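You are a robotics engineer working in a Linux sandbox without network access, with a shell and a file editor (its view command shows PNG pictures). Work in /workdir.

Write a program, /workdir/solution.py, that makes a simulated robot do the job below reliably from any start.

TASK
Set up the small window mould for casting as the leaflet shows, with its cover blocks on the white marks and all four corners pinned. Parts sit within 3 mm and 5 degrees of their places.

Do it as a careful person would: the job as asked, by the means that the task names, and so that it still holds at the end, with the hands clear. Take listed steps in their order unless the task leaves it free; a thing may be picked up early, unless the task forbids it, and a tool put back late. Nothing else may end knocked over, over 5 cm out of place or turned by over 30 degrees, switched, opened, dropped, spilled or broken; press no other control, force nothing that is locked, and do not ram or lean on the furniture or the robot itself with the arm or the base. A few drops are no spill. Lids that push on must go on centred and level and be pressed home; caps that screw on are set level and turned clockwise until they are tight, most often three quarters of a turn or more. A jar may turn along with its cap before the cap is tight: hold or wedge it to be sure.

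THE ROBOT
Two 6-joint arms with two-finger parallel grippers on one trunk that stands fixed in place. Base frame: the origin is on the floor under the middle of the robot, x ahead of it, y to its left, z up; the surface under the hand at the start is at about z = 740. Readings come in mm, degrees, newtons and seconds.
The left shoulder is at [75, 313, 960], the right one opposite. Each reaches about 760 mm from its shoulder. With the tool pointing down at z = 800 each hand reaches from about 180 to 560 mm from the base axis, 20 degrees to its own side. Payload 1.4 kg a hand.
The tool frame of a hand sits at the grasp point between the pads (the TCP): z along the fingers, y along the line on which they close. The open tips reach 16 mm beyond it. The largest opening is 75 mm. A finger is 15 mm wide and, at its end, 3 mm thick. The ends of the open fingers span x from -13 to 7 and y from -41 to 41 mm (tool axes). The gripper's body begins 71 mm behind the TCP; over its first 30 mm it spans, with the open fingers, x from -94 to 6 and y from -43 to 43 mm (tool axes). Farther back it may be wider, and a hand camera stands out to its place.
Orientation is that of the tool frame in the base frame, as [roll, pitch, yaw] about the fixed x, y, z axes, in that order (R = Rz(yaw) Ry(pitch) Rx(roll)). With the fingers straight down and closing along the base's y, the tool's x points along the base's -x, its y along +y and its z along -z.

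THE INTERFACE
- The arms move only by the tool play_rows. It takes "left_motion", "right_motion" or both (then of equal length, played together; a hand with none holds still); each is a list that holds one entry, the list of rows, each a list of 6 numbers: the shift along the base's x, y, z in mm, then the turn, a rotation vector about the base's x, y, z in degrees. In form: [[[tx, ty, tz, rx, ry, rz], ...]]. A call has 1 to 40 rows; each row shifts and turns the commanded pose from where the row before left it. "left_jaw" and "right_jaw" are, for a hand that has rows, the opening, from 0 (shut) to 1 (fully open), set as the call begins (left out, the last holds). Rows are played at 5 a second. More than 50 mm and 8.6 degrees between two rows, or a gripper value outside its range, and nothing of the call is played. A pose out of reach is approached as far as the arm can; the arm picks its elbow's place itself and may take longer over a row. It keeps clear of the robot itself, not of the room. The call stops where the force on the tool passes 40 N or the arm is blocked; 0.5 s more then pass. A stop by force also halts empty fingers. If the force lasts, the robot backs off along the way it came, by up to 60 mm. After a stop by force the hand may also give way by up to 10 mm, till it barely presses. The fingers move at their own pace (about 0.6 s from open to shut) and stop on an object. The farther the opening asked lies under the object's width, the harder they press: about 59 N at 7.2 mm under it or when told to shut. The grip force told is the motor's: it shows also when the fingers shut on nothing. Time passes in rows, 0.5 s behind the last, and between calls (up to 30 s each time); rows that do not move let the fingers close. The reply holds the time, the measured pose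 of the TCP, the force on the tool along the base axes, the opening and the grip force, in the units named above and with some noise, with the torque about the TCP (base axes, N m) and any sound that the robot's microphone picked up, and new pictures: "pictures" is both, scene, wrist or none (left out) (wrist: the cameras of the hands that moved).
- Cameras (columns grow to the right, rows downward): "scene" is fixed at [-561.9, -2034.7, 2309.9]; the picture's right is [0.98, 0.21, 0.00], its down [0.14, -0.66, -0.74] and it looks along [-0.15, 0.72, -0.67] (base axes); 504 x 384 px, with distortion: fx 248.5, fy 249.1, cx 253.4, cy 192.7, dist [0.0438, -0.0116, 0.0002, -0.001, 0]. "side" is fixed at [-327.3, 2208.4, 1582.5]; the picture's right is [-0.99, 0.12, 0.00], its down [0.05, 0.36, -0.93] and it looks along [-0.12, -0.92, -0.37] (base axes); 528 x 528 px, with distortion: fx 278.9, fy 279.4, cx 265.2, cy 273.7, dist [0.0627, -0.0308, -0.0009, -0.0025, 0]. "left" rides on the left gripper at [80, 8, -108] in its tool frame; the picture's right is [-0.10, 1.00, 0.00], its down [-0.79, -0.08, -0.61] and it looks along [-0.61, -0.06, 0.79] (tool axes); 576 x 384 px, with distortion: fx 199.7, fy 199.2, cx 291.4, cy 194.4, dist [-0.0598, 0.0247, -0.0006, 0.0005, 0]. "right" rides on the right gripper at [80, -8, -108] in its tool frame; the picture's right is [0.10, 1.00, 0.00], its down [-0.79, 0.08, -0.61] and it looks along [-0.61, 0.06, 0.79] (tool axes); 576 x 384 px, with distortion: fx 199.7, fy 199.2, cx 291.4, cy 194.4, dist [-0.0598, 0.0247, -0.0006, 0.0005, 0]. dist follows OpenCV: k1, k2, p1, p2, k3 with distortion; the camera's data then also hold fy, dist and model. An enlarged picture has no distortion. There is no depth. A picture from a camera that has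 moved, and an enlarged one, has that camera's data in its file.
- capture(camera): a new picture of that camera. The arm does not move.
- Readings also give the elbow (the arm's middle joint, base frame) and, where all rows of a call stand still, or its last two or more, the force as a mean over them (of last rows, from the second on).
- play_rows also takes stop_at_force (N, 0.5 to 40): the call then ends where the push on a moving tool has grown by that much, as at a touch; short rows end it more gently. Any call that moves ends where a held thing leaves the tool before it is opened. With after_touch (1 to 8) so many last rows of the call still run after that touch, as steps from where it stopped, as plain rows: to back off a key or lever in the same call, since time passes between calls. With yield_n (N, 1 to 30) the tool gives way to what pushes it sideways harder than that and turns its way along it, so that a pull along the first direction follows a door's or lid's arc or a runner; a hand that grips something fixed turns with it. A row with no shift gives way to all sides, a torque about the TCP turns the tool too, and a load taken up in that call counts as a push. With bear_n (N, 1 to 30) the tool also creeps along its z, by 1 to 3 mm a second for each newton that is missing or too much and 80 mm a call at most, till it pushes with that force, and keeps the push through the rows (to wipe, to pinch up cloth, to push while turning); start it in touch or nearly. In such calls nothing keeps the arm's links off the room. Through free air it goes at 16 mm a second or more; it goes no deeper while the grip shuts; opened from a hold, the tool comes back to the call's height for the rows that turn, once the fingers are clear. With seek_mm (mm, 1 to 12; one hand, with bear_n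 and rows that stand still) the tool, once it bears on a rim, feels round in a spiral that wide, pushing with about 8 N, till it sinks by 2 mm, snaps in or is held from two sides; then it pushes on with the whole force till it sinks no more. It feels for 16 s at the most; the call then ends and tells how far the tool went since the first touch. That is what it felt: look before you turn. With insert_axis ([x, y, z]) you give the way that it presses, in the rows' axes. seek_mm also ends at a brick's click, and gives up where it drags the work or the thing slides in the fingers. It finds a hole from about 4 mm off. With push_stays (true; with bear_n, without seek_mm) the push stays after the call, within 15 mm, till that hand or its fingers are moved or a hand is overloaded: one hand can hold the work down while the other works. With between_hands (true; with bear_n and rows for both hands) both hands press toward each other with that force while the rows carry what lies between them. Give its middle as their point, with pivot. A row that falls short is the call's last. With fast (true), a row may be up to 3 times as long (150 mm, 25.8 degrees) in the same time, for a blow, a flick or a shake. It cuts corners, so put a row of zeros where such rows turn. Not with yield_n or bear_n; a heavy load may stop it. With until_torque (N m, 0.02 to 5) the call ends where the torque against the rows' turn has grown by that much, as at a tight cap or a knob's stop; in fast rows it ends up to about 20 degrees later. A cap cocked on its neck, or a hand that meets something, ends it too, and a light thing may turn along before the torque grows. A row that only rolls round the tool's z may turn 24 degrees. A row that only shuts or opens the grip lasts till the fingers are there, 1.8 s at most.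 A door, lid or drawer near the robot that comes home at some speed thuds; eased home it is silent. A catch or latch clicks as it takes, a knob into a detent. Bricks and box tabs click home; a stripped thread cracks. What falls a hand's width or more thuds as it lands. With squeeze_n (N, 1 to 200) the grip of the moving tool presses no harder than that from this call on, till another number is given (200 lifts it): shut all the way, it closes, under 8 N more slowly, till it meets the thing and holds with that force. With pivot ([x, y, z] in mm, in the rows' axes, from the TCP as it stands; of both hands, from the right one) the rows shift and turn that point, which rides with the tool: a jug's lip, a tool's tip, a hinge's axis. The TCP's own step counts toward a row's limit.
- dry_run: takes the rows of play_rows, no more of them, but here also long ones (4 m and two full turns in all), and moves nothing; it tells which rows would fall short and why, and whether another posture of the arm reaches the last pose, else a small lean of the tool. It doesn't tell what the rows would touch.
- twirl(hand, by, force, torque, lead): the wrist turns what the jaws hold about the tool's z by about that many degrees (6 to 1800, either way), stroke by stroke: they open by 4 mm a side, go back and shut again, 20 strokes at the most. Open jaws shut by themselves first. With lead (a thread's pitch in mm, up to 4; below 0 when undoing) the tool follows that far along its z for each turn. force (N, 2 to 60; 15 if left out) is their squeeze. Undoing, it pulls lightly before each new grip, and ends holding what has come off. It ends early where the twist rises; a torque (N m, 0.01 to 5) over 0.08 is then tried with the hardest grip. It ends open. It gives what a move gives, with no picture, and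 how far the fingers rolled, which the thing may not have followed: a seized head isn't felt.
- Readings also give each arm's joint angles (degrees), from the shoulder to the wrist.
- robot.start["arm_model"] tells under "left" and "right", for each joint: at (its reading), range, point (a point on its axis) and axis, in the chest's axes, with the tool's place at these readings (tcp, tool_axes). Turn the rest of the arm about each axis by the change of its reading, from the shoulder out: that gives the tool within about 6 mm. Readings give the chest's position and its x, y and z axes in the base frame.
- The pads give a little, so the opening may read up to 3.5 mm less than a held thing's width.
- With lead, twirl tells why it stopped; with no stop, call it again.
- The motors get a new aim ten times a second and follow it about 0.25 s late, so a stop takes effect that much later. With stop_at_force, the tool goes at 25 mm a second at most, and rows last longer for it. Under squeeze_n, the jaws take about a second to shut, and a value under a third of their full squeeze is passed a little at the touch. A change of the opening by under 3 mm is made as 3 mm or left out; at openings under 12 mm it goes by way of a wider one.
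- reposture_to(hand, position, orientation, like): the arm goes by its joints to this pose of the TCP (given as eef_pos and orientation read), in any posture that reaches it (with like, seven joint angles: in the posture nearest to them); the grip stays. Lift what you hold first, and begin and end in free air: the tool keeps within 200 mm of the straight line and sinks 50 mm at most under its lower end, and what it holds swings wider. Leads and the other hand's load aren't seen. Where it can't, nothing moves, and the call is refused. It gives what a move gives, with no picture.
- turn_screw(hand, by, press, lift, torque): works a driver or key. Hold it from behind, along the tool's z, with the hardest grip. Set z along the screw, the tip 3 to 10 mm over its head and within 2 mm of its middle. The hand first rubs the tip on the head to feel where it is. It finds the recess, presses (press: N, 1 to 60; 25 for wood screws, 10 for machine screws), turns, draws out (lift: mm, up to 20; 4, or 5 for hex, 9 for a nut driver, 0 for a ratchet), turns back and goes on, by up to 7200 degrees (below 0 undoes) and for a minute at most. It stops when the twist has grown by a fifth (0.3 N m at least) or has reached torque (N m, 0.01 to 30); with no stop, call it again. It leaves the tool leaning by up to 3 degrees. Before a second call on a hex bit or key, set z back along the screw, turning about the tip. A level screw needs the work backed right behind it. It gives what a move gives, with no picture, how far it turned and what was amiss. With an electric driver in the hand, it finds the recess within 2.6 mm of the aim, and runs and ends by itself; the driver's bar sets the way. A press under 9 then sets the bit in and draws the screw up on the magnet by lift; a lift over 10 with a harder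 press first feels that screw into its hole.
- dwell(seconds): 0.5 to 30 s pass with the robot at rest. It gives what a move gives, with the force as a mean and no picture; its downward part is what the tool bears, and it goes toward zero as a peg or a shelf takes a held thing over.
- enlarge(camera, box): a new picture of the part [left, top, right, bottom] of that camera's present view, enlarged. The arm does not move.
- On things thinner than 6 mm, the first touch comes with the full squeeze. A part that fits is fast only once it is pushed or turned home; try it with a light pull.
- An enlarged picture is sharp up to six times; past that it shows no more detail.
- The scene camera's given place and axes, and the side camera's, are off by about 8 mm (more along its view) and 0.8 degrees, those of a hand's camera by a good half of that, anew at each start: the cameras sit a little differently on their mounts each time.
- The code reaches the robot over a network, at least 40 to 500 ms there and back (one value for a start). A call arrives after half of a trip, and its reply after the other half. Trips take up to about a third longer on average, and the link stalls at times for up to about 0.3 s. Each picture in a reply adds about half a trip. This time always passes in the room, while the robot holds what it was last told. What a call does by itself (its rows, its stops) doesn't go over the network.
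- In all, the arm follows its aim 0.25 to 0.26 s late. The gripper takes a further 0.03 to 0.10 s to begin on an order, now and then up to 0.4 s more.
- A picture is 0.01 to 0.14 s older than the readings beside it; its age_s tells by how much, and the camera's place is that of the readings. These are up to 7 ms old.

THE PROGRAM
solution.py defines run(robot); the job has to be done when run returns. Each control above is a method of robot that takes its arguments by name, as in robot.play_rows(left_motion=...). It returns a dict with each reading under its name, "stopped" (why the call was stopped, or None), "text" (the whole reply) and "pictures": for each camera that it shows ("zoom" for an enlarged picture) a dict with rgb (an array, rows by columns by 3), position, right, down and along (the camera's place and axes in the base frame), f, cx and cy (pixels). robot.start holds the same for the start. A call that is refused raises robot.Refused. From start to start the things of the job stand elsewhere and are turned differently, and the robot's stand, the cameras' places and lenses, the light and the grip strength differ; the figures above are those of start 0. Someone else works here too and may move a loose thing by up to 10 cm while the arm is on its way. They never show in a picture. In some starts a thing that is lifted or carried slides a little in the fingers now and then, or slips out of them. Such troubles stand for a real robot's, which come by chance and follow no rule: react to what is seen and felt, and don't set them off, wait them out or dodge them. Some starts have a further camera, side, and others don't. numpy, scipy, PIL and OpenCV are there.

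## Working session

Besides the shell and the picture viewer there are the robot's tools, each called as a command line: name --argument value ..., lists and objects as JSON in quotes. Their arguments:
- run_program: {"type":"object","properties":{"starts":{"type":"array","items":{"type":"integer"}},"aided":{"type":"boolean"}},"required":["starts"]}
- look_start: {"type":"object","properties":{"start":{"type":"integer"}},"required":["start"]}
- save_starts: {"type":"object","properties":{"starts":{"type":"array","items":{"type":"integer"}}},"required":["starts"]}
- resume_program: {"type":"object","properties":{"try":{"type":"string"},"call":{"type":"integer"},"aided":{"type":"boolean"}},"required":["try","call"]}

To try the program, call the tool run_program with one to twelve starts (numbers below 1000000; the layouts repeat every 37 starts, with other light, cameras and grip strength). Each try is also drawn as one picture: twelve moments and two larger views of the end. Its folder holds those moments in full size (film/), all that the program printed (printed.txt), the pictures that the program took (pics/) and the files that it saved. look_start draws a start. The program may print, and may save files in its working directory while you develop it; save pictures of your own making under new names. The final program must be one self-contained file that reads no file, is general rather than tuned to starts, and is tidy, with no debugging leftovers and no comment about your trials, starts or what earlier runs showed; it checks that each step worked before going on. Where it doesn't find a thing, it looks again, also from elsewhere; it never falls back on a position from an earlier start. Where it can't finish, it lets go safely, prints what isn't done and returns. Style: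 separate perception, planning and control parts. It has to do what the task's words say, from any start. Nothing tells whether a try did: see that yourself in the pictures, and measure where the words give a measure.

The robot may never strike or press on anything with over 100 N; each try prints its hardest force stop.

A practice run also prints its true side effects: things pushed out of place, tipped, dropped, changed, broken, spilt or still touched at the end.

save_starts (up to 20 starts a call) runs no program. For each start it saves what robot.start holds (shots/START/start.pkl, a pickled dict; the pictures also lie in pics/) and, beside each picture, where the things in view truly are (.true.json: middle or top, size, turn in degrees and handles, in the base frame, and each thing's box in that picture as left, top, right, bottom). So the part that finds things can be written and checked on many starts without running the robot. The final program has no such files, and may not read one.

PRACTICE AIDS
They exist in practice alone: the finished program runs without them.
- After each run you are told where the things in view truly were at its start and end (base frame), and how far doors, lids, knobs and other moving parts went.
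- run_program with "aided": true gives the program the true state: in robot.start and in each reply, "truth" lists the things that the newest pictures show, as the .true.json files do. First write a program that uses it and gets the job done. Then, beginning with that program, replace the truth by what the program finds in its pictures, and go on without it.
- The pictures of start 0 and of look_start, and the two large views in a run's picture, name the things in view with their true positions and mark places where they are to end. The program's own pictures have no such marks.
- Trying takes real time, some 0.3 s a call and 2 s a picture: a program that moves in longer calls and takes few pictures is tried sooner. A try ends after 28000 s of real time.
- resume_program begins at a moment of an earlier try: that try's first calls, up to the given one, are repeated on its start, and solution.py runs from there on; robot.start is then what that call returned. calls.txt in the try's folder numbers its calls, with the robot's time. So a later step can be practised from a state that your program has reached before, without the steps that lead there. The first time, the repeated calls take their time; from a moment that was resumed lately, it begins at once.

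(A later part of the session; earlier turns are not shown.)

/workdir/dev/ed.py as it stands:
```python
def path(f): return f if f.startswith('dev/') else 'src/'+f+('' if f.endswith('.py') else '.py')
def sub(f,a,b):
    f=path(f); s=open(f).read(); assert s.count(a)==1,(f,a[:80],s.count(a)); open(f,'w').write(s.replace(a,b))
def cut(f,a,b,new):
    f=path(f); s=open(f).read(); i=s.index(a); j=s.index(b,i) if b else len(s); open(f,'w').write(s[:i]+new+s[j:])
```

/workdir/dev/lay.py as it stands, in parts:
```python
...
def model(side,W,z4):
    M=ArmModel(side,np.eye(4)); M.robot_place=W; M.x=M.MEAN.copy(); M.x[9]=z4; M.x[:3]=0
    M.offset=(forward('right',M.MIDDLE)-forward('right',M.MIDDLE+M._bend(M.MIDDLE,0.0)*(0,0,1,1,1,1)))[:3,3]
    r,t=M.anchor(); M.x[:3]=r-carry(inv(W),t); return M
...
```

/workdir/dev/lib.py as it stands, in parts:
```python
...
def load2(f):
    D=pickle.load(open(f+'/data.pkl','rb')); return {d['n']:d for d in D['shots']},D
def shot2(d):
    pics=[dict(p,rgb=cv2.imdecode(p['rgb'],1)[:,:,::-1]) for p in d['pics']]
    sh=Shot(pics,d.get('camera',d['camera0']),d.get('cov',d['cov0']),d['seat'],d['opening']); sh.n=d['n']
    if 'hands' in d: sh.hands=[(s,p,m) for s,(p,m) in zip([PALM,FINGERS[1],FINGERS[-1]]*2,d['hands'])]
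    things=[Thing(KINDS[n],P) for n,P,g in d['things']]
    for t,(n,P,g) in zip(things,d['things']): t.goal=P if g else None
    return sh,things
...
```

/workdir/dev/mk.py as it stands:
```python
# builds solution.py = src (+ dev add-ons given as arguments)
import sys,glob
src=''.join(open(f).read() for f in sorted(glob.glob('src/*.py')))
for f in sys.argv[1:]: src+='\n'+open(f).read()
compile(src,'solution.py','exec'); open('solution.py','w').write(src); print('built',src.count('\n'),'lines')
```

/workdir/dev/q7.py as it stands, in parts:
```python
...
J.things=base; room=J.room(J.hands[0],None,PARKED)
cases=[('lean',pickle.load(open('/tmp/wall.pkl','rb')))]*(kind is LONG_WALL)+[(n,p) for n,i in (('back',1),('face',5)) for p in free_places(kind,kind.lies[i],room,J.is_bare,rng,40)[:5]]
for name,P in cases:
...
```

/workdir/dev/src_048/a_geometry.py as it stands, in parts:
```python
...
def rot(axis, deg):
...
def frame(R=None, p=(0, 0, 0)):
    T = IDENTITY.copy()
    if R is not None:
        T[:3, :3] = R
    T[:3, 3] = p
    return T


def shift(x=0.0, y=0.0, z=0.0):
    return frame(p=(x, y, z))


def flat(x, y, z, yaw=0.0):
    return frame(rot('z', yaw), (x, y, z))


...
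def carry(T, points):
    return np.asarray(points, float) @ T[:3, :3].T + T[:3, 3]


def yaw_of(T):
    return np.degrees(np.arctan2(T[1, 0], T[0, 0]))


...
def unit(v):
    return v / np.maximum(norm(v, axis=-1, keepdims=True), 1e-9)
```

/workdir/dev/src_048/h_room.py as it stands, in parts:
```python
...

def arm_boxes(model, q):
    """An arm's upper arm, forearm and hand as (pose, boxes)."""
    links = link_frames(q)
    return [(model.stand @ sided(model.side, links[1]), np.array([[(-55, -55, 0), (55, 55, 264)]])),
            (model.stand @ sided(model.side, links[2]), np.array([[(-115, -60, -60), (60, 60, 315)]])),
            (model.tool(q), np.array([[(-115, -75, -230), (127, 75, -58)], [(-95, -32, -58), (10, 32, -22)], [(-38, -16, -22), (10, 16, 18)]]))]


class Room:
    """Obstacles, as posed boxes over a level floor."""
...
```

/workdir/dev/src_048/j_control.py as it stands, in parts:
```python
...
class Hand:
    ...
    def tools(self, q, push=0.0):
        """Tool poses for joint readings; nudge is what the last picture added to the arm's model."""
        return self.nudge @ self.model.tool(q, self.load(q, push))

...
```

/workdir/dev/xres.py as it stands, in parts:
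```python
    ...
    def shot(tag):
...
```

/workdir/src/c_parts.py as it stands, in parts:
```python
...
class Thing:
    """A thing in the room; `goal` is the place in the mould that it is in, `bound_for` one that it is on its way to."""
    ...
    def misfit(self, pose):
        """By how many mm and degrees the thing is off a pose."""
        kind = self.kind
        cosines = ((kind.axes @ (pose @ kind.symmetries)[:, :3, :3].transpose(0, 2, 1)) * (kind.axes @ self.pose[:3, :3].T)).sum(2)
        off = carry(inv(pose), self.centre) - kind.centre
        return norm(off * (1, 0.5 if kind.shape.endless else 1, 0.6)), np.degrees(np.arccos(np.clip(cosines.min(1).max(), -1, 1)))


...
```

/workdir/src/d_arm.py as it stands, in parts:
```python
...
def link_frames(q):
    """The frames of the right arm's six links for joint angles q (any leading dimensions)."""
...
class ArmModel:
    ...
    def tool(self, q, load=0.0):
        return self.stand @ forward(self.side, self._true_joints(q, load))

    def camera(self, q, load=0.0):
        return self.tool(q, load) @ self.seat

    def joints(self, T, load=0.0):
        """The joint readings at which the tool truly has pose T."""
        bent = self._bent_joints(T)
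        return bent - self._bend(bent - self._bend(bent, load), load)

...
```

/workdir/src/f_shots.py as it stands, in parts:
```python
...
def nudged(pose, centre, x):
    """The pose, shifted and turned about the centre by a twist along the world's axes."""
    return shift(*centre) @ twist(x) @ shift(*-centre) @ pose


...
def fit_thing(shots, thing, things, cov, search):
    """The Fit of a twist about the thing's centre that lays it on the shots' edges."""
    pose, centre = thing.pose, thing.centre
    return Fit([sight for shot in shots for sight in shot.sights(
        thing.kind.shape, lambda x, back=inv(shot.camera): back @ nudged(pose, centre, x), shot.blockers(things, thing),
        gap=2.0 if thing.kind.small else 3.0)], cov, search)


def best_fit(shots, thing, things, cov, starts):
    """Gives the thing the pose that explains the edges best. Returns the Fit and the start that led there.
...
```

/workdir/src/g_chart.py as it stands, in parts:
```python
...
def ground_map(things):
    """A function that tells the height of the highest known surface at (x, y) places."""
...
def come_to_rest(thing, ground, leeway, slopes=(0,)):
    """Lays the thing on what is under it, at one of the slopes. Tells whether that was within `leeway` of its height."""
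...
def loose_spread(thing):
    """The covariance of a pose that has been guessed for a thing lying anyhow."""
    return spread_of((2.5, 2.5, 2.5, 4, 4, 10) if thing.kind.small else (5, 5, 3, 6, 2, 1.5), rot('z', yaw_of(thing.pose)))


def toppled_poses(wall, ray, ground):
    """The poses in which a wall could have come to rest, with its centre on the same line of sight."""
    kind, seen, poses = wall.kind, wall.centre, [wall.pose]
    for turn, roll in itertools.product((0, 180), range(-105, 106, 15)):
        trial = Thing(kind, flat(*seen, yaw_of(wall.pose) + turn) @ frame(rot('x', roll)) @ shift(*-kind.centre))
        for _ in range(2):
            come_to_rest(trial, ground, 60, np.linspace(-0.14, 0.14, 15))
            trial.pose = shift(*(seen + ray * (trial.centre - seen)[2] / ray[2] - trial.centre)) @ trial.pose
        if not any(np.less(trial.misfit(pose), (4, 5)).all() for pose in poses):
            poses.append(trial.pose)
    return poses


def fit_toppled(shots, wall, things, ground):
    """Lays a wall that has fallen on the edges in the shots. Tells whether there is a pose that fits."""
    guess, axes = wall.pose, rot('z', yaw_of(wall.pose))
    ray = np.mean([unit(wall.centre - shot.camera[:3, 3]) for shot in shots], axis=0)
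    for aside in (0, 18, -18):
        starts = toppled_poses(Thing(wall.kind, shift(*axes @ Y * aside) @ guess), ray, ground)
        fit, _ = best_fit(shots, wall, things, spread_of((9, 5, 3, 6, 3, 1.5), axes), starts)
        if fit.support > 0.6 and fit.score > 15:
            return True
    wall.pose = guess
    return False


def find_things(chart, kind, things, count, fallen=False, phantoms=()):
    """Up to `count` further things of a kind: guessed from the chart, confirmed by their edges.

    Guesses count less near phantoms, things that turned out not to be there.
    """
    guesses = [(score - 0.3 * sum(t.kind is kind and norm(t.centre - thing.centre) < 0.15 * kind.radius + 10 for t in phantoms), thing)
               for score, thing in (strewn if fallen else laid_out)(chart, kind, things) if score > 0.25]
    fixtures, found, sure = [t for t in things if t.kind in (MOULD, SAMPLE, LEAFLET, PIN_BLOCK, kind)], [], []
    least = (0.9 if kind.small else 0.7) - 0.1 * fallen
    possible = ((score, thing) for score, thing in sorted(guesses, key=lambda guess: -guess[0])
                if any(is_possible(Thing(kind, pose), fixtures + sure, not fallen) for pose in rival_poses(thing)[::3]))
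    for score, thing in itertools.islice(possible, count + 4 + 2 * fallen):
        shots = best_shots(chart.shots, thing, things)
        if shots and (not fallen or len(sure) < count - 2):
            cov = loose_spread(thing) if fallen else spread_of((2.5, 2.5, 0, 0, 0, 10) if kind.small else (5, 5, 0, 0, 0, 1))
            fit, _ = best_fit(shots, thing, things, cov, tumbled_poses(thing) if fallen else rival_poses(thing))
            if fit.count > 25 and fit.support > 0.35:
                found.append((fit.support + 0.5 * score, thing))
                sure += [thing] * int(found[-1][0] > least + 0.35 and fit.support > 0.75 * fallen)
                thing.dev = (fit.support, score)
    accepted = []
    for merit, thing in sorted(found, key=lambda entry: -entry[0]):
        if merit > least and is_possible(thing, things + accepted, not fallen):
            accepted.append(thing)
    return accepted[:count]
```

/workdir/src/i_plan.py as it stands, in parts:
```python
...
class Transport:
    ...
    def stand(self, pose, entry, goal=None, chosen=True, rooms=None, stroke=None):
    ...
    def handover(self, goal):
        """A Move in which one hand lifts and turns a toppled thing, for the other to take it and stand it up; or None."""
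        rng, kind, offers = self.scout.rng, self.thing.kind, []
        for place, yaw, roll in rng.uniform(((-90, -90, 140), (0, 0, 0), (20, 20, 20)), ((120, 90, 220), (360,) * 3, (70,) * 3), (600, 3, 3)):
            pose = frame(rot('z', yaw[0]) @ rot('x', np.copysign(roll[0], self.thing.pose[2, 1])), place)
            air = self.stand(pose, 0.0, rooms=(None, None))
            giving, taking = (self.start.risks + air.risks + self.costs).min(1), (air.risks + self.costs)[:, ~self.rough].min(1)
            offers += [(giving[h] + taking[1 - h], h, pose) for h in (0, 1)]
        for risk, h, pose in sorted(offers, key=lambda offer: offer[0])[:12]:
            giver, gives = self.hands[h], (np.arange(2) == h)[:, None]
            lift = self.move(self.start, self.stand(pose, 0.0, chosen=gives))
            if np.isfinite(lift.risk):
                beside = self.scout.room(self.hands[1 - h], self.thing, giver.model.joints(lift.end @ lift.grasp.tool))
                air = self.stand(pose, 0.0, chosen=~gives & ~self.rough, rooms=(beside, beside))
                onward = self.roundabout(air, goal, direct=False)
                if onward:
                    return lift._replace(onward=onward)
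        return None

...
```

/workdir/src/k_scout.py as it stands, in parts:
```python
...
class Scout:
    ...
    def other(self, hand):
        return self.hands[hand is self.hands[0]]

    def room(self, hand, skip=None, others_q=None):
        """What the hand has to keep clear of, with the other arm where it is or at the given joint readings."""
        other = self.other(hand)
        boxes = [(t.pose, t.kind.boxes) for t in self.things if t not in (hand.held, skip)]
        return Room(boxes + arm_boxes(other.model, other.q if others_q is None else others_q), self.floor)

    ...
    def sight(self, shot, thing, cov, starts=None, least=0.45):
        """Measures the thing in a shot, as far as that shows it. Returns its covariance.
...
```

```bash
cd /workdir && export OMP_NUM_THREADS=1; cat > dev/ee.py <<'E'
from ed import *
cut('g_chart',"def toppled_poses(","def find_things(chart",'''def toppled_poses(wall, ray, ground):
    """The poses in which a wall could have come to rest, with its centre on or beside the same line of sight."""
    kind, yaw, poses = wall.kind, yaw_of(wall.pose), [wall.pose]
    for aside, turn, roll in itertools.product((0, 16, -16), (0, 180), range(-105, 106, 15)):
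        seen = wall.centre + rot('z', yaw) @ Y * aside
        trial = Thing(kind, flat(*seen, yaw + turn) @ frame(rot('x', roll)) @ shift(*-kind.centre))
        for _ in range(2):
            come_to_rest(trial, ground, 60, np.linspace(-0.14, 0.14, 15))
            trial.pose = shift(*(seen + ray * (trial.centre - seen)[2] / ray[2] - trial.centre)) @ trial.pose
        if not any(np.less(trial.misfit(pose), (4, 5)).all() for pose in poses):
            poses.append(trial.pose)
    return poses


def fit_toppled(shots, wall, things, ground):
    """Lays a fallen wall on the edges in the shots: first across its length, then along it. Tells whether it fits."""
    ray, cov, tried = np.mean([unit(wall.centre - shot.camera[:3, 3]) for shot in shots], axis=0), loose_spread(wall), []
    for start in toppled_poses(wall, ray, ground):
        fit = fit_thing(shots, Thing(wall.kind, start), [t for t in things if t is not wall], cov, True)
        tried.append((fit.support, nudged(start, carry(start, wall.kind.centre), fit.x)))
    best = [pose for _, pose in sorted(tried, key=lambda entry: -entry[0])[:5]]
    fit, _ = best_fit(shots, wall, things, cov, [pose @ shift(slide) for pose in best for slide in (0, -11, 11, -22, 22, -35, 35)])
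    return fit.support > 0.6 and fit.score > 15


''')
sub('h_room','''def arm_boxes(model, q):
    """An arm's upper arm, forearm and hand as (pose, boxes)."""
    links = link_frames(q)
''','''def arm_boxes(model, q, opening):
    """An arm's upper arm, forearm and hand as (pose, boxes)."""
    links, half = link_frames(q), opening / 2
    hand = [[(-115, -75, -230), (127, 75, -58)], [(-95, -27 - half, -58), (10, 27 + half, -22)], [(-38, -11 - half, -22), (10, 11 + half, 18)]]
''')
sub('h_room',"""(model.tool(q), np.array([[(-115, -75, -230), (127, 75, -58)], [(-95, -32, -58), (10, 32, -22)], [(-38, -16, -22), (10, 16, 18)]]))]""","(model.tool(q), np.array(hand))]")
sub('k_scout','''    def room(self, hand, skip=None, others_q=None):
        """What the hand has to keep clear of, with the other arm where it is or at the given joint readings."""
''','''    def room(self, hand, skip=None, others_q=None, others_opening=10.0):
        """What the hand has to keep clear of, with the other arm where it is or at the given joint readings."""
''')
sub('k_scout',"""        return Room(boxes + arm_boxes(other.model, other.q if others_q is None else others_q), self.floor)""",
"""        arm = (other.q, max(other.opening, 10)) if others_q is None else (others_q, others_opening)
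        return Room(boxes + arm_boxes(other.model, *arm), self.floor)""")
sub('i_plan',"giver.model.joints(lift.end @ lift.grasp.tool))","giver.model.joints(lift.end @ lift.grasp.tool), max(lift.grasp.width, 10))")
sub('i_plan',"""        rng, kind, offers = self.scout.rng, self.thing.kind, []
""","""        rng, kind, offers = self.scout.rng, self.thing.kind, []
        leaves_room = (self.widths < 30) | (np.abs(self.tools[:, 0, 3]) > 30)
""")
sub('i_plan',"giving, taking = (self.start.risks + air.risks + self.costs).min(1), (air.risks + self.costs)[:, ~self.rough].min(1)",
"giving, taking = (self.start.risks + air.risks + self.costs)[:, leaves_room].min(1), (air.risks + self.costs)[:, ~self.rough].min(1)")
sub('i_plan',"self.stand(pose, 0.0, chosen=gives))","self.stand(pose, 0.0, chosen=gives & leaves_room))")
E
python dev/ee.py; cat > dev/q6.py <<'E'
import sys; sys.path.insert(0,'dev')
from lib import *
for run,ns in (('048_start25',(692,696)),('048_start25',(829,833)),('048_start25',(859,863)),('046_start27',(753,757)),('045_start32',(921,925))):
    S,D=load2('runs/'+run); ns=[min(S,key=lambda m:abs(m-n)) for n in ns]
    shots=[shot2(S[n])[0] for n in ns]; things=shot2(S[ns[0]])[1]; t=things[-1]; c=t.centre; t0=time.time()
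    ok=fit_toppled(shots,t,things,ground_map(things[:-1])); f=fit_thing(shots,t,things,0.01*loose_spread(t),False)
    print(run,ns,t.kind.name,c,'->',ok,t.centre,t.pose[:3,2],f'sup{f.support:.2f} sc{f.score:.0f} {time.time()-t0:.0f}s',flush=True)
E
python dev/q6.py; sed -i "s/(('back',1),('face',5)) for p in free_places(kind,kind.lies\[i\],room,J.is_bare,rng,40)\[:5\]/(('back',1),('face',5)) for p in free_places(kind,kind.lies[i],room,J.is_bare,rng,40)[:1 if i==1 else 4]/" dev/q7.py; python dev/q7.py 0; python dev/q7.py 1
```

```text
048_start25 [692, 696] long wall [153.42 -44.87  15.5 ] -> True [150.66 -32.77   9.72] [-0.86  0.    0.52] sup0.88 sc197 34s
048_start25 [829, 833] long wall [124.95 -42.79  24.91] -> True [150.84 -32.47   9.82] [-0.86  0.01  0.51] sup0.87 sc172 41s
048_start25 [859, 863] long wall [145.57 -95.02   7.87] -> False [153.64 -56.9   14.93] [-1.    0.    0.06] sup0.76 sc-51 38s
046_start27 [753, 757] long wall [ 90.14 146.09  33.71] -> True [ 89.79 145.98  34.51] [-0.53 -0.81 -0.26] sup0.87 sc126 50s
045_start32 [921, 925] short wall [-174.85    8.66   23.47] -> True [-174.99    8.55   24.6 ] [ 0.01 -0.01  1.  ] sup0.99 sc112 41s
long wall lean [151. -32.] y-90: l r10 w58 x0 lean13; l r5 w3 x-0 lean6 HAND; l r4 w3 x-1 lean24; goal 20s
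long wall back [-167. -503.] y-90: r r8 w3 x-0 lean6 HAND; l r4 w3 x0 lean12; goal 15s
long wall face [ 276. -132.] y90: NONE 9s
long wall face [240. 395.] y0: NONE 13s
long wall face [ 124. -408.] y89: r r7 w52 x44 lean0 HAND; l r3 w3 x-1 lean24; goal 6s
long wall face [ 103. -399.] y93: r r7 w52 x-44 lean0 HAND; l r4 w3 x0 lean12; goal 7s
short wall back [274. -94.] y90: NONE 21s
short wall face [-51. 406.] y180: l r7 w52 x-44 lean0 HAND; l r4 w26 x-2 lean42; goal 7s
short wall face [ 213. -249.] y-101: r r7 w52 x45 lean12 HAND; l r3 w26 x-0 lean0; goal 5s
short wall face [-177.  451.] y-47: l r7 w52 x-44 lean0 HAND; l r4 w26 x-2 lean42; goal 7s
short wall face [ 212. -508.] y90: NONE 29s
```

```bash
cd /workdir && export OMP_NUM_THREADS=1; cat > dev/ee.py <<'E'
from ed import *
sub('g_chart',"""    fit, _ = best_fit(shots, wall, things, cov, [pose @ shift(slide) for pose in best for slide in (0, -11, 11, -22, 22, -35, 35)])
    return fit.support > 0.6 and fit.score > 15
""","""    guess, starts = wall.pose, [pose @ shift(slide) for pose in best for slide in (0, -11, 11, -22, 22, -35, 35)]
    fit, _ = best_fit(shots, wall, things, cov, starts)
    if fit.support < 0.6 or fit.score < 15:
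        wall.pose = guess
    return wall.pose is not guess
""")
E
python dev/ee.py; python dev/mk.py dev/hooks.py && python -m pyflakes solution.py 2>/dev/null | head; python -c "
import solution"
```

```text
built 3036 lines
```

run_program --starts '[107,108,109,110,100,92,96,106,77,79,90,103]'

```text
start 107: the program ran to its end; ended at 3924 s after 1071 calls; force stops 0; side effects: none; picture: runs/049_start107/film.png
truly, at the start (base frame, mm): cover block middle [565.0, -213.0, 748.0], turned -120.0 degrees; cover block middle [455.0, -370.0, 748.0], turned 52.0 degrees; cover block middle [496.0, -128.0, 748.0], turned -147.0 degrees; cover block middle [469.0, -298.0, 748.0], turned -128.0 degrees; short grille bar middle [315.0, -133.0, 762.0], turned -11.0 degrees; short grille bar middle [308.0, -170.0, 762.0], turned -11.0 degrees; short grille bar middle [301.0, -208.0, 762.0], turned -11.0 degrees; short grille bar middle [294.0, -245.0, 762.0], turned -11.0 degrees; ribbed rod middle [287.0, -282.0, 759.0], turned -11.0 degrees; ribbed rod middle [280.0, -320.0, 759.0], turned -11.0 degrees; core frame middle [592.0, 88.0, 749.0], turned -94.0 degrees; long mould wall middle [333.0, 441.0, 765.0], turned 0.0 degrees; long mould wall middle [441.0, 527.0, 765.0], turned -12.0 degrees; short mould wall middle [314.0, 316.0, 767.0], turned 1.0 degrees; short mould wall middle [326.0, 397.0, 767.0], turned 0.0 degrees; corner pin middle [490.0, 326.0, 749.0], turned -14.0 degrees
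truly, at the end (base frame, mm): cover block middle [237.0, 200.0, 753.0], turned 90.0 degrees; cover block middle [422.0, 199.0, 753.0], turned -90.0 degrees; short grille bar middle [328.0, 121.0, 770.0], turned 0.0 degrees; short grille bar middle [330.0, 165.0, 770.0], turned 0.0 degrees; short grille bar middle [331.0, 34.0, 770.0], turned 0.0 degrees; short grille bar middle [330.0, 78.0, 770.0], turned 0.0 degrees; ribbed rod middle [237.0, 98.0, 758.0], turned -90.0 degrees; ribbed rod middle [423.0, 99.0, 758.0], turned -90.0 degrees; core frame middle [330.0, 100.0, 786.0], turned -90.0 degrees; long mould wall middle [456.0, 99.0, 770.0], turned -90.0 degrees; long mould wall middle [204.0, 100.0, 770.0], turned 90.0 degrees; short mould wall middle [329.0, -63.0, 772.0], turned -180.0 degrees; short mould wall middle [331.0, 262.0, 772.0], turned 0.0 degrees; corner pin middle [203.0, 263.0, 791.0], turned 12.0 degrees; bar rest middle [298.0, -226.0, 751.0], turned -100.0 degrees; pin block middle [541.0, 365.0, 757.0], turned -90.0 degrees
STATE 1070 cpu 277
calls 1071 t 3923.8 cpu 274 placed 19
wall {'reposture_to': 1, 'nreposture_to': 2, 'play_rows': 1671, 'nplay_rows': 735, 'play_rowsP': 252, 'nplay_rowsP': 184, 'enlarge': 158, 'nenlarge': 150}

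start 108: the program ran to its end; ended at 5877 s after 1606 calls; force stops 0; side effects: none; picture: runs/049_start108/film.png
truly, at the start (base frame, mm): cover block middle [608.0, -202.0, 748.0], turned -23.0 degrees; cover block middle [560.0, -397.0, 748.0], turned -4.0 degrees; cover block middle [695.0, -109.0, 748.0], turned 73.0 degrees; short grille bar middle [431.0, -241.0, 762.0], turned -26.0 degrees; short grille bar middle [415.0, -275.0, 762.0], turned -26.0 degrees; short grille bar middle [399.0, -309.0, 762.0], turned -26.0 degrees; short grille bar middle [382.0, -343.0, 762.0], turned -26.0 degrees; ribbed rod middle [366.0, -378.0, 759.0], turned -26.0 degrees; ribbed rod middle [349.0, -412.0, 759.0], turned -26.0 degrees; core frame middle [685.0, 50.0, 749.0], turned -90.0 degrees; long mould wall middle [438.0, 414.0, 765.0], turned -2.0 degrees; long mould wall middle [456.0, 505.0, 765.0], turned 1.0 degrees; short mould wall middle [426.0, 279.0, 767.0], turned -3.0 degrees; short mould wall middle [393.0, 351.0, 767.0], turned 5.0 degrees; corner pin middle [656.0, 400.0, 749.0], turned 128.0 degrees; corner pin middle [638.0, 203.0, 749.0], turned -149.0 degrees
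truly, at the end (base frame, mm): short grille bar middle [431.0, 116.0, 770.0], turned 0.0 degrees; short grille bar middle [429.0, 72.0, 770.0], turned 0.0 degrees; short grille bar middle [429.0, 28.0, 770.0], turned 0.0 degrees; short grille bar middle [431.0, -16.0, 770.0], turned 0.0 degrees; ribbed rod middle [522.0, 50.0, 758.0], turned 90.0 degrees; ribbed rod middle [338.0, 51.0, 758.0], turned -90.0 degrees; core frame middle [429.0, 50.0, 786.0], turned -90.0 degrees; long mould wall middle [303.0, 49.0, 770.0], turned 90.0 degrees; long mould wall middle [556.0, 50.0, 770.0], turned -90.0 degrees; short mould wall middle [429.0, 212.0, 772.0], turned 0.0 degrees; short mould wall middle [430.0, -114.0, 772.0], turned -180.0 degrees; corner pin middle [557.0, 213.0, 791.0], turned 59.0 degrees; corner pin middle [301.0, 213.0, 791.0], turned 46.0 degrees; corner pin middle [557.0, -114.0, 791.0], turned 28.0 degrees; corner pin middle [302.0, -115.0, 791.0], turned -170.0 degrees; bar rest middle [390.0, -327.0, 751.0], turned -116.0 degrees
STATE 1605 cpu 526
calls 1606 t 5877.1 cpu 523 placed 19
wall {'reposture_to': 2, 'nreposture_to': 4, 'play_rows': 2467, 'nplay_rows': 1073, 'play_rowsP': 370, 'nplay_rowsP': 278, 'enlarge': 259, 'nenlarge': 251}

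start 109: the program ran to its end; ended at 3091 s after 907 calls; force stops 0; side effects: none; picture: runs/049_start109/film.png
truly, at the start (base frame, mm): cover block middle [444.0, -461.0, 748.0], turned 62.0 degrees; cover block middle [674.0, -260.0, 748.0], turned 161.0 degrees; cover block middle [528.0, -312.0, 748.0], turned 176.0 degrees; cover block middle [481.0, -292.0, 748.0], turned 81.0 degrees; short grille bar middle [227.0, -285.0, 762.0], turned -1.0 degrees; short grille bar middle [226.0, -323.0, 762.0], turned -1.0 degrees; short grille bar middle [225.0, -361.0, 762.0], turned -1.0 degrees; short grille bar middle [224.0, -399.0, 762.0], turned -1.0 degrees; ribbed rod middle [224.0, -437.0, 759.0], turned -1.0 degrees; ribbed rod middle [223.0, -475.0, 759.0], turned -1.0 degrees; core frame middle [600.0, -42.0, 749.0], turned -89.0 degrees; long mould wall middle [366.0, 308.0, 765.0], turned -3.0 degrees; long mould wall middle [345.0, 368.0, 765.0], turned 0.0 degrees; short mould wall middle [341.0, 178.0, 767.0], turned -5.0 degrees; short mould wall middle [337.0, 240.0, 767.0], turned -3.0 degrees; corner pin middle [609.0, 144.0, 749.0], turned -92.0 degrees
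truly, at the end (base frame, mm): cover block middle [238.0, -150.0, 753.0], turned 90.0 degrees; cover block middle [423.0, -150.0, 753.0], turned -90.0 degrees; cover block middle [422.0, 50.0, 753.0], turned 90.0 degrees; cover block middle [238.0, 49.0, 753.0], turned 90.0 degrees; short grille bar middle [331.0, -72.0, 770.0], turned 0.0 degrees; short grille bar middle [331.0, 16.0, 770.0], turned 0.0 degrees; short grille bar middle [330.0, -116.0, 770.0], turned 0.0 degrees; short grille bar middle [330.0, -28.0, 770.0], turned 0.0 degrees; ribbed rod middle [423.0, -51.0, 758.0], turned 90.0 degrees; ribbed rod middle [238.0, -49.0, 758.0], turned 90.0 degrees; core frame middle [330.0, -50.0, 786.0], turned -90.0 degrees; long mould wall middle [456.0, -49.0, 770.0], turned -90.0 degrees; long mould wall middle [203.0, -49.0, 770.0], turned 90.0 degrees; short mould wall middle [330.0, -213.0, 772.0], turned -180.0 degrees; short mould wall middle [329.0, 113.0, 772.0], turned 0.0 degrees; corner pin middle [201.0, 114.0, 791.0], turned -15.0 degrees
STATE 906 cpu 253
calls 907 t 3090.5 cpu 250 placed 19
wall {'reposture_to': 0, 'nreposture_to': 2, 'play_rows': 1399, 'nplay_rows': 596, 'play_rowsP': 205, 'nplay_rowsP': 166, 'enlarge': 125, 'nenlarge': 143}

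start 110: the program ran to its end; ended at 2869 s after 798 calls; force stops 0; side effects: none; picture: runs/049_start110/film.png
truly, at the start (base frame, mm): cover block middle [513.0, -282.0, 748.0], turned 22.0 degrees; cover block middle [481.0, -152.0, 748.0], turned 179.0 degrees; cover block middle [551.0, -44.0, 748.0], turned 63.0 degrees; cover block middle [580.0, -355.0, 748.0], turned -162.0 degrees; short grille bar middle [283.0, -119.0, 762.0], turned -2.0 degrees; short grille bar middle [281.0, -157.0, 762.0], turned -2.0 degrees; short grille bar middle [280.0, -195.0, 762.0], turned -2.0 degrees; short grille bar middle [278.0, -233.0, 762.0], turned -2.0 degrees; ribbed rod middle [277.0, -271.0, 759.0], turned -2.0 degrees; ribbed rod middle [275.0, -309.0, 759.0], turned -2.0 degrees; core frame middle [585.0, 100.0, 749.0], turned -90.0 degrees; long mould wall middle [334.0, 471.0, 765.0], turned -4.0 degrees; long mould wall middle [467.0, 563.0, 765.0], turned -2.0 degrees; short mould wall middle [311.0, 345.0, 767.0], turned 3.0 degrees; short mould wall middle [307.0, 398.0, 767.0], turned 1.0 degrees; corner pin middle [538.0, 240.0, 749.0], turned 62.0 degrees
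truly, at the end (base frame, mm): cover block middle [237.0, 200.0, 753.0], turned 90.0 degrees; cover block middle [423.0, 200.0, 753.0], turned 90.0 degrees; cover block middle [422.0, 0.0, 753.0], turned -90.0 degrees; short grille bar middle [327.0, 34.0, 770.0], turned 0.0 degrees; short grille bar middle [329.0, 166.0, 770.0], turned 0.0 degrees; short grille bar middle [328.0, 122.0, 770.0], turned 0.0 degrees; short grille bar middle [330.0, 78.0, 770.0], turned 0.0 degrees; ribbed rod middle [237.0, 99.0, 758.0], turned -90.0 degrees; ribbed rod middle [422.0, 101.0, 758.0], turned 90.0 degrees; core frame middle [330.0, 100.0, 786.0], turned -90.0 degrees; long mould wall middle [204.0, 100.0, 770.0], turned 90.0 degrees; long mould wall middle [457.0, 99.0, 770.0], turned -90.0 degrees; short mould wall middle [330.0, -63.0, 772.0], turned 180.0 degrees; short mould wall middle [331.0, 263.0, 772.0], turned 0.0 degrees; corner pin middle [203.0, 264.0, 791.0], turned -91.0 degrees; bar rest middle [279.0, -214.0, 751.0], turned -92.0 degrees
STATE 797 cpu 250
calls 798 t 2868.9 cpu 248 placed 19
wall {'reposture_to': 1, 'nreposture_to': 2, 'play_rows': 1350, 'nplay_rows': 540, 'play_rowsP': 184, 'nplay_rowsP': 146, 'enlarge': 96, 'nenlarge': 110}

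start 100: the program ran to its end; ended at 3402 s after 938 calls; force stops 0; side effects: none; picture: runs/049_start100/film.png
truly, at the start (base frame, mm): cover block middle [305.0, -520.0, 748.0], turned -171.0 degrees; cover block middle [565.0, -176.0, 748.0], turned 62.0 degrees; cover block middle [522.0, -483.0, 748.0], turned -110.0 degrees; cover block middle [542.0, -272.0, 748.0], turned -19.0 degrees; short grille bar middle [292.0, -225.0, 762.0], turned -6.0 degrees; short grille bar middle [288.0, -263.0, 762.0], turned -6.0 degrees; short grille bar middle [284.0, -301.0, 762.0], turned -6.0 degrees; short grille bar middle [280.0, -339.0, 762.0], turned -6.0 degrees; ribbed rod middle [276.0, -376.0, 759.0], turned -6.0 degrees; ribbed rod middle [272.0, -414.0, 759.0], turned -6.0 degrees; core frame middle [576.0, 13.0, 749.0], turned -88.0 degrees; long mould wall middle [344.0, 342.0, 765.0], turned -1.0 degrees; long mould wall middle [409.0, 459.0, 765.0], turned 3.0 degrees; short mould wall middle [337.0, 236.0, 767.0], turned -4.0 degrees; short mould wall middle [309.0, 293.0, 767.0], turned -2.0 degrees; corner pin middle [624.0, 277.0, 749.0], turned -125.0 degrees
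truly, at the end (base frame, mm): cover block middle [422.0, -101.0, 753.0], turned 90.0 degrees; cover block middle [423.0, 99.0, 753.0], turned -90.0 degrees; cover block middle [238.0, -100.0, 753.0], turned -90.0 degrees; short grille bar middle [330.0, 22.0, 770.0], turned 0.0 degrees; short grille bar middle [330.0, -21.0, 770.0], turned 0.0 degrees; short grille bar middle [331.0, 66.0, 770.0], turned 0.0 degrees; short grille bar middle [331.0, -66.0, 770.0], turned 0.0 degrees; ribbed rod middle [422.0, 1.0, 758.0], turned 90.0 degrees; core frame middle [330.0, 1.0, 786.0], turned -90.0 degrees; long mould wall middle [456.0, 1.0, 770.0], turned -90.0 degrees; long mould wall middle [204.0, 1.0, 770.0], turned 90.0 degrees; short mould wall middle [330.0, -163.0, 772.0], turned -180.0 degrees; short mould wall middle [330.0, 164.0, 772.0], turned 0.0 degrees; corner pin middle [458.0, 165.0, 791.0], turned -64.0 degrees; corner pin middle [458.0, -164.0, 791.0], turned 58.0 degrees; corner pin middle [770.0, 270.0, 749.0], turned 179.0 degrees
EXC RuntimeError('dev limit') ['run:3029', 'run:2904', 'finish:2889', 'work:2859']
calls 938 t 3401.8 cpu 298 placed 18
wall {'reposture_to': 1, 'nreposture_to': 2, 'play_rows': 1424, 'nplay_rows': 594, 'play_rowsP': 279, 'nplay_rowsP': 229, 'enlarge': 102, 'nenlarge': 113}

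start 92: the program ran to its end; ended at 4256 s after 1209 calls; force stops 0; side effects: none; picture: runs/049_start92/film.png
truly, at the start (base frame, mm): cover block middle [615.0, -131.0, 748.0], turned 108.0 degrees; cover block middle [302.0, -429.0, 748.0], turned 35.0 degrees; cover block middle [373.0, -415.0, 748.0], turned 8.0 degrees; cover block middle [509.0, -245.0, 748.0], turned 91.0 degrees; short grille bar middle [228.0, -173.0, 762.0], turned 5.0 degrees; short grille bar middle [231.0, -211.0, 762.0], turned 5.0 degrees; short grille bar middle [235.0, -249.0, 762.0], turned 5.0 degrees; short grille bar middle [239.0, -287.0, 762.0], turned 5.0 degrees; ribbed rod middle [242.0, -325.0, 759.0], turned 5.0 degrees; ribbed rod middle [246.0, -362.0, 759.0], turned 5.0 degrees; core frame middle [584.0, 22.0, 749.0], turned -86.0 degrees; long mould wall middle [332.0, 437.0, 765.0], turned 8.0 degrees; long mould wall middle [393.0, 577.0, 765.0], turned -11.0 degrees; short mould wall middle [321.0, 286.0, 767.0], turned -174.0 degrees; short mould wall middle [325.0, 356.0, 767.0], turned 0.0 degrees; corner pin middle [665.0, 267.0, 749.0], turned -126.0 degrees
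truly, at the end (base frame, mm): cover block middle [420.0, 149.0, 753.0], turned 90.0 degrees; short grille bar middle [331.0, 116.0, 770.0], turned 0.0 degrees; short grille bar middle [330.0, 72.0, 770.0], turned 0.0 degrees; ribbed rod middle [420.0, 50.0, 758.0], turned 90.0 degrees; ribbed rod middle [238.0, 49.0, 758.0], turned 90.0 degrees; core frame middle [329.0, 49.0, 786.0], turned -90.0 degrees; long mould wall middle [203.0, 50.0, 770.0], turned 90.0 degrees; long mould wall middle [456.0, 50.0, 770.0], turned -90.0 degrees; short mould wall middle [330.0, -114.0, 772.0], turned -180.0 degrees; short mould wall middle [329.0, 213.0, 772.0], turned 0.0 degrees; corner pin middle [202.0, 214.0, 791.0], turned -18.0 degrees; corner pin middle [457.0, 214.0, 791.0], turned 24.0 degrees; bar rest middle [237.0, -270.0, 751.0], turned -85.0 degrees; pin block middle [540.0, 315.0, 757.0], turned -90.0 degrees
STATE 1208 cpu 355
calls 1209 t 4256.4 cpu 353 placed 19
wall {'reposture_to': 1, 'nreposture_to': 3, 'play_rows': 1944, 'nplay_rows': 814, 'play_rowsP': 276, 'nplay_rowsP': 212, 'enlarge': 177, 'nenlarge': 180}

start 96: the program ran to its end; ended at 3219 s after 927 calls; force stops 0; side effects: none; picture: runs/049_start96/film.png
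truly, at the start (base frame, mm): cover block middle [528.0, -318.0, 748.0], turned -114.0 degrees; cover block middle [562.0, -480.0, 748.0], turned -52.0 degrees; cover block middle [421.0, -278.0, 748.0], turned 149.0 degrees; cover block middle [618.0, -341.0, 748.0], turned -178.0 degrees; short grille bar middle [266.0, -302.0, 762.0], turned 12.0 degrees; short grille bar middle [274.0, -339.0, 762.0], turned 12.0 degrees; short grille bar middle [282.0, -377.0, 762.0], turned 12.0 degrees; short grille bar middle [290.0, -414.0, 762.0], turned 12.0 degrees; ribbed rod middle [298.0, -451.0, 759.0], turned 12.0 degrees; ribbed rod middle [306.0, -488.0, 759.0], turned 12.0 degrees; core frame middle [590.0, -159.0, 749.0], turned -97.0 degrees; long mould wall middle [319.0, 302.0, 765.0], turned 0.0 degrees; long mould wall middle [326.0, 369.0, 765.0], turned 2.0 degrees; short mould wall middle [331.0, 185.0, 767.0], turned 1.0 degrees; short mould wall middle [312.0, 240.0, 767.0], turned -4.0 degrees; corner pin middle [579.0, 50.0, 749.0], turned 76.0 degrees
truly, at the end (base frame, mm): short grille bar middle [330.0, -116.0, 770.0], turned 0.0 degrees; short grille bar middle [330.0, -71.0, 770.0], turned 0.0 degrees; short grille bar middle [328.0, 16.0, 770.0], turned 0.0 degrees; core frame middle [330.0, -50.0, 786.0], turned -90.0 degrees; long mould wall middle [204.0, -50.0, 770.0], turned 90.0 degrees; long mould wall middle [456.0, -51.0, 770.0], turned -90.0 degrees; short mould wall middle [330.0, -212.0, 772.0], turned 180.0 degrees; short mould wall middle [331.0, 112.0, 772.0], turned 0.0 degrees; corner pin middle [458.0, 113.0, 791.0], turned 3.0 degrees; corner pin middle [203.0, 113.0, 791.0], turned -37.0 degrees; corner pin middle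 [203.0, -213.0, 791.0], turned -60.0 degrees; corner pin middle [458.0, -214.0, 791.0], turned -160.0 degrees; bar rest middle [286.0, -395.0, 751.0], turned -78.0 degrees
STATE 926 cpu 466
calls 927 t 3219.3 cpu 463 placed 19
wall {'reposture_to': 1, 'nreposture_to': 3, 'play_rows': 1328, 'nplay_rows': 614, 'play_rowsP': 207, 'nplay_rowsP': 169, 'enlarge': 250, 'nenlarge': 141}

start 106: the program ran to its end; ended at 3715 s after 987 calls; force stops 0; side effects: none; picture: runs/049_start106/film.png
truly, at the start (base frame, mm): cover block middle [716.0, -173.0, 748.0], turned -123.0 degrees; cover block middle [430.0, -498.0, 748.0], turned -10.0 degrees; cover block middle [631.0, -521.0, 748.0], turned 142.0 degrees; cover block middle [697.0, -367.0, 748.0], turned -22.0 degrees; short grille bar middle [465.0, -243.0, 762.0], turned -3.0 degrees; short grille bar middle [463.0, -281.0, 762.0], turned -3.0 degrees; short grille bar middle [461.0, -319.0, 762.0], turned -3.0 degrees; short grille bar middle [459.0, -357.0, 762.0], turned -3.0 degrees; ribbed rod middle [457.0, -395.0, 759.0], turned -3.0 degrees; ribbed rod middle [455.0, -433.0, 759.0], turned -3.0 degrees; core frame middle [710.0, 9.0, 749.0], turned -90.0 degrees; long mould wall middle [434.0, 353.0, 765.0], turned 2.0 degrees; long mould wall middle [501.0, 508.0, 765.0], turned -176.0 degrees; short mould wall middle [424.0, 233.0, 767.0], turned 4.0 degrees; short mould wall middle [409.0, 290.0, 767.0], turned 2.0 degrees; corner pin middle [652.0, 343.0, 749.0], turned -115.0 degrees
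truly, at the end (base frame, mm): cover block middle [336.0, 100.0, 753.0], turned -90.0 degrees; cover block middle [523.0, 99.0, 753.0], turned 90.0 degrees; cover block middle [522.0, -100.0, 753.0], turned 90.0 degrees; cover block middle [337.0, -101.0, 753.0], turned 90.0 degrees; short grille bar middle [429.0, 21.0, 770.0], turned 0.0 degrees; short grille bar middle [430.0, 66.0, 771.0], turned 0.0 degrees; short grille bar middle [428.0, -22.0, 770.0], turned 0.0 degrees; short grille bar middle [459.0, -359.0, 762.0], turned -3.0 degrees; ribbed rod middle [523.0, 0.0, 758.0], turned 90.0 degrees; ribbed rod middle [337.0, 1.0, 758.0], turned -90.0 degrees; core frame middle [710.0, 9.0, 749.0], turned -90.0 degrees; long mould wall middle [434.0, 353.0, 765.0], turned 2.0 degrees; long mould wall middle [501.0, 508.0, 765.0], turned -176.0 degrees; short mould wall middle [424.0, 233.0, 767.0], turned 4.0 degrees; short mould wall middle [409.0, 290.0, 767.0], turned 2.0 degrees; corner pin middle [730.0, 190.0, 749.0], turned -7.0 degrees
EXC RuntimeError('dev limit') ['run:3029', 'run:2904', 'finish:2889', 'work:2859']
calls 987 t 3713.0 cpu 508 placed 8
wall {'reposture_to': 2, 'nreposture_to': 5, 'play_rows': 1325, 'nplay_rows': 640, 'play_rowsP': 245, 'nplay_rowsP': 198, 'enlarge': 132, 'nenlarge': 144}

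start 77: the program did not end by itself; ended at 1270 s after 428 calls; force stops 0; side effects: none; picture: runs/049_start77/film.png
truly, at the start (base frame, mm): cover block middle [536.0, -469.0, 748.0], turned -152.0 degrees; cover block middle [405.0, -507.0, 748.0], turned -169.0 degrees; cover block middle [539.0, -231.0, 748.0], turned -25.0 degrees; cover block middle [630.0, -272.0, 748.0], turned -103.0 degrees; short grille bar middle [382.0, -228.0, 762.0], turned -2.0 degrees; short grille bar middle [380.0, -266.0, 762.0], turned -2.0 degrees; short grille bar middle [379.0, -303.0, 762.0], turned -2.0 degrees; short grille bar middle [378.0, -341.0, 762.0], turned -2.0 degrees; ribbed rod middle [377.0, -379.0, 759.0], turned -2.0 degrees; ribbed rod middle [375.0, -417.0, 759.0], turned -2.0 degrees; core frame middle [692.0, 44.0, 749.0], turned -83.0 degrees; long mould wall middle [439.0, 532.0, 765.0], turned 18.0 degrees; long mould wall middle [439.0, 426.0, 765.0], turned 179.0 degrees; short mould wall middle [419.0, 240.0, 767.0], turned 2.0 degrees; short mould wall middle [388.0, 325.0, 767.0], turned 6.0 degrees; corner pin middle [726.0, 270.0, 749.0], turned -7.0 degrees
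truly, at the end (base frame, mm): cover block middle [337.0, 100.0, 753.0], turned -90.0 degrees; cover block middle [337.0, -101.0, 753.0], turned -90.0 degrees; cover block middle [523.0, 102.0, 753.0], turned -90.0 degrees; cover block middle [522.0, -100.0, 753.0], turned -90.0 degrees; short grille bar middle [431.0, 66.0, 771.0], turned 0.0 degrees; short grille bar middle [431.0, -23.0, 770.0], turned 0.0 degrees; short grille bar middle [429.0, -66.0, 770.0], turned 0.0 degrees; short grille bar middle [428.0, 22.0, 770.0], turned 0.0 degrees; ribbed rod middle [522.0, 0.0, 758.0], turned 90.0 degrees; ribbed rod middle [337.0, -1.0, 758.0], turned 90.0 degrees; core frame middle [692.0, 44.0, 749.0], turned -83.0 degrees; long mould wall middle [439.0, 532.0, 765.0], turned 18.0 degrees; long mould wall middle [439.0, 426.0, 765.0], turned 179.0 degrees; short mould wall middle [419.0, 240.0, 767.0], turned 2.0 degrees; short mould wall middle [388.0, 325.0, 767.0], turned 6.0 degrees; corner pin middle [726.0, 270.0, 749.0], turned -7.0 degrees

start 79: the program ran to its end; ended at 1623 s after 404 calls; force stops 0; side effects: none; picture: runs/049_start79/film.png
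truly, at the start (base frame, mm): cover block middle [576.0, -174.0, 748.0], turned -133.0 degrees; cover block middle [773.0, -132.0, 748.0], turned -149.0 degrees; cover block middle [520.0, -175.0, 748.0], turned 90.0 degrees; cover block middle [573.0, -77.0, 748.0], turned 122.0 degrees; short grille bar middle [364.0, -125.0, 762.0], turned -6.0 degrees; short grille bar middle [359.0, -162.0, 762.0], turned -6.0 degrees; short grille bar middle [355.0, -200.0, 762.0], turned -6.0 degrees; short grille bar middle [351.0, -238.0, 762.0], turned -6.0 degrees; ribbed rod middle [346.0, -276.0, 759.0], turned -6.0 degrees; ribbed rod middle [342.0, -314.0, 759.0], turned -6.0 degrees; core frame middle [638.0, 94.0, 749.0], turned -84.0 degrees; long mould wall middle [487.0, 460.0, 765.0], turned 5.0 degrees; long mould wall middle [395.0, 519.0, 765.0], turned 0.0 degrees; short mould wall middle [375.0, 327.0, 767.0], turned 0.0 degrees; short mould wall middle [376.0, 396.0, 767.0], turned -1.0 degrees; corner pin middle [361.0, 598.0, 749.0], turned 165.0 degrees
truly, at the end (base frame, mm): cover block middle [287.0, -1.0, 753.0], turned 90.0 degrees; short grille bar middle [364.0, -125.0, 762.0], turned -6.0 degrees; short grille bar middle [359.0, -162.0, 762.0], turned -6.0 degrees; short grille bar middle [355.0, -200.0, 762.0], turned -6.0 degrees; short grille bar middle [351.0, -238.0, 762.0], turned -6.0 degrees; ribbed rod middle [346.0, -276.0, 759.0], turned -6.0 degrees; ribbed rod middle [342.0, -314.0, 759.0], turned -6.0 degrees; core frame middle [638.0, 94.0, 749.0], turned -84.0 degrees; long mould wall middle [487.0, 460.0, 765.0], turned 5.0 degrees; long mould wall middle [395.0, 519.0, 765.0], turned 0.0 degrees; short mould wall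 middle [375.0, 327.0, 767.0], turned 0.0 degrees; short mould wall middle [376.0, 396.0, 767.0], turned -1.0 degrees; corner pin middle [617.0, 255.0, 749.0], turned 70.0 degrees; corner pin middle [714.0, 291.0, 749.0], turned -92.0 degrees; mould pallet middle [380.0, 100.0, 764.0], turned -90.0 degrees; pin block middle [590.0, 365.0, 757.0], turned -90.0 degrees
EXC RuntimeError('dev limit') ['run:3029', 'run:2904', 'finish:2889', 'work:2859']
calls 404 t 1622.9 cpu 329 placed 3
wall {'reposture_to': 1, 'nreposture_to': 2, 'play_rows': 486, 'nplay_rows': 240, 'play_rowsP': 154, 'nplay_rowsP': 132, 'enlarge': 22, 'nenlarge': 30}

start 90: the program ran to its end; ended at 3563 s after 826 calls; force stops 0; side effects: none; picture: runs/049_start90/film.png
truly, at the start (base frame, mm): cover block middle [531.0, -364.0, 748.0], turned 101.0 degrees; cover block middle [697.0, -343.0, 748.0], turned 91.0 degrees; cover block middle [769.0, -167.0, 748.0], turned -116.0 degrees; cover block middle [652.0, -360.0, 748.0], turned 23.0 degrees; short grille bar middle [435.0, -122.0, 762.0], turned 4.0 degrees; short grille bar middle [437.0, -160.0, 762.0], turned 4.0 degrees; short grille bar middle [440.0, -198.0, 762.0], turned 4.0 degrees; short grille bar middle [442.0, -236.0, 762.0], turned 4.0 degrees; ribbed rod middle [445.0, -274.0, 759.0], turned 4.0 degrees; ribbed rod middle [447.0, -312.0, 759.0], turned 4.0 degrees; core frame middle [745.0, 32.0, 749.0], turned -94.0 degrees; long mould wall middle [495.0, 459.0, 765.0], turned 0.0 degrees; long mould wall middle [529.0, 635.0, 765.0], turned 178.0 degrees; short mould wall middle [439.0, 322.0, 767.0], turned -1.0 degrees; short mould wall middle [440.0, 534.0, 767.0], turned -4.0 degrees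; corner pin middle [808.0, 258.0, 749.0], turned -52.0 degrees
truly, at the end (base frame, mm): cover block middle [573.0, 200.0, 753.0], turned 90.0 degrees; cover block middle [573.0, 0.0, 753.0], turned 90.0 degrees; short grille bar middle [479.0, 78.0, 771.0], turned 0.0 degrees; short grille bar middle [480.0, 34.0, 770.0], turned 0.0 degrees; short grille bar middle [480.0, 122.0, 770.0], turned 0.0 degrees; short grille bar middle [481.0, 167.0, 770.0], turned 0.0 degrees; ribbed rod middle [573.0, 99.0, 758.0], turned -90.0 degrees; core frame middle [745.0, 32.0, 749.0], turned -94.0 degrees; long mould wall middle [495.0, 459.0, 765.0], turned 0.0 degrees; long mould wall middle [529.0, 635.0, 765.0], turned 178.0 degrees; short mould wall middle [439.0, 322.0, 767.0], turned -1.0 degrees; short mould wall middle [440.0, 534.0, 767.0], turned -4.0 degrees; corner pin middle [736.0, 284.0, 749.0], turned 70.0 degrees; corner pin middle [650.0, 553.0, 749.0], turned 43.0 degrees; mould pallet middle [480.0, 100.0, 764.0], turned -90.0 degrees; bar rest middle [441.0, -218.0, 751.0], turned -86.0 degrees
EXC RuntimeError('dev limit') ['run:3029', 'run:2904', 'finish:2889', 'work:2859']
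calls 826 t 3560.5 cpu 463 placed 10
wall {'reposture_to': 1, 'nreposture_to': 2, 'play_rows': 1233, 'nplay_rows': 527, 'play_rowsP': 243, 'nplay_rowsP': 177, 'enlarge': 131, 'nenlarge': 120}

start 103: the program ran to its end; ended at 4877 s after 1385 calls; force stops 0; side effects: none; picture: runs/049_start103/film.png
truly, at the start (base frame, mm): cover block middle [668.0, -323.0, 748.0], turned 117.0 degrees; cover block middle [539.0, -279.0, 748.0], turned -25.0 degrees; cover block middle [495.0, -521.0, 748.0], turned 17.0 degrees; cover block middle [624.0, -515.0, 748.0], turned -178.0 degrees; short grille bar middle [318.0, -230.0, 762.0], turned 9.0 degrees; short grille bar middle [324.0, -267.0, 762.0], turned 9.0 degrees; short grille bar middle [330.0, -305.0, 762.0], turned 9.0 degrees; short grille bar middle [337.0, -342.0, 762.0], turned 9.0 degrees; ribbed rod middle [343.0, -380.0, 759.0], turned 9.0 degrees; ribbed rod middle [349.0, -417.0, 759.0], turned 9.0 degrees; core frame middle [708.0, -17.0, 749.0], turned 90.0 degrees; long mould wall middle [427.0, 346.0, 765.0], turned 1.0 degrees; long mould wall middle [411.0, 530.0, 765.0], turned 29.0 degrees; short mould wall middle [396.0, 247.0, 767.0], turned -1.0 degrees; short mould wall middle [420.0, 298.0, 767.0], turned 0.0 degrees; corner pin middle [728.0, 306.0, 749.0], turned -48.0 degrees
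truly, at the end (base frame, mm): cover block middle [337.0, -100.0, 753.0], turned -90.0 degrees; short grille bar middle [430.0, 22.0, 770.0], turned 0.0 degrees; short grille bar middle [430.0, -66.0, 770.0], turned 0.0 degrees; short grille bar middle [428.0, -22.0, 770.0], turned 0.0 degrees; short grille bar middle [429.0, 65.0, 770.0], turned 0.0 degrees; ribbed rod middle [337.0, -1.0, 758.0], turned -90.0 degrees; ribbed rod middle [523.0, 0.0, 758.0], turned 90.0 degrees; core frame middle [430.0, 0.0, 786.0], turned 90.0 degrees; long mould wall middle [557.0, 0.0, 770.0], turned -90.0 degrees; long mould wall middle [304.0, -1.0, 770.0], turned 90.0 degrees; short mould wall middle [430.0, -164.0, 772.0], turned -180.0 degrees; short mould wall middle [431.0, 162.0, 772.0], turned 0.0 degrees; corner pin middle [302.0, -165.0, 791.0], turned 145.0 degrees; bar rest middle [334.0, -325.0, 751.0], turned -81.0 degrees
STATE 1384 cpu 550
calls 1385 t 4877.4 cpu 547 placed 19
wall {'reposture_to': 0, 'nreposture_to': 2, 'play_rows': 2049, 'nplay_rows': 926, 'play_rowsP': 325, 'nplay_rowsP': 257, 'enlarge': 186, 'nenlarge': 200}
```

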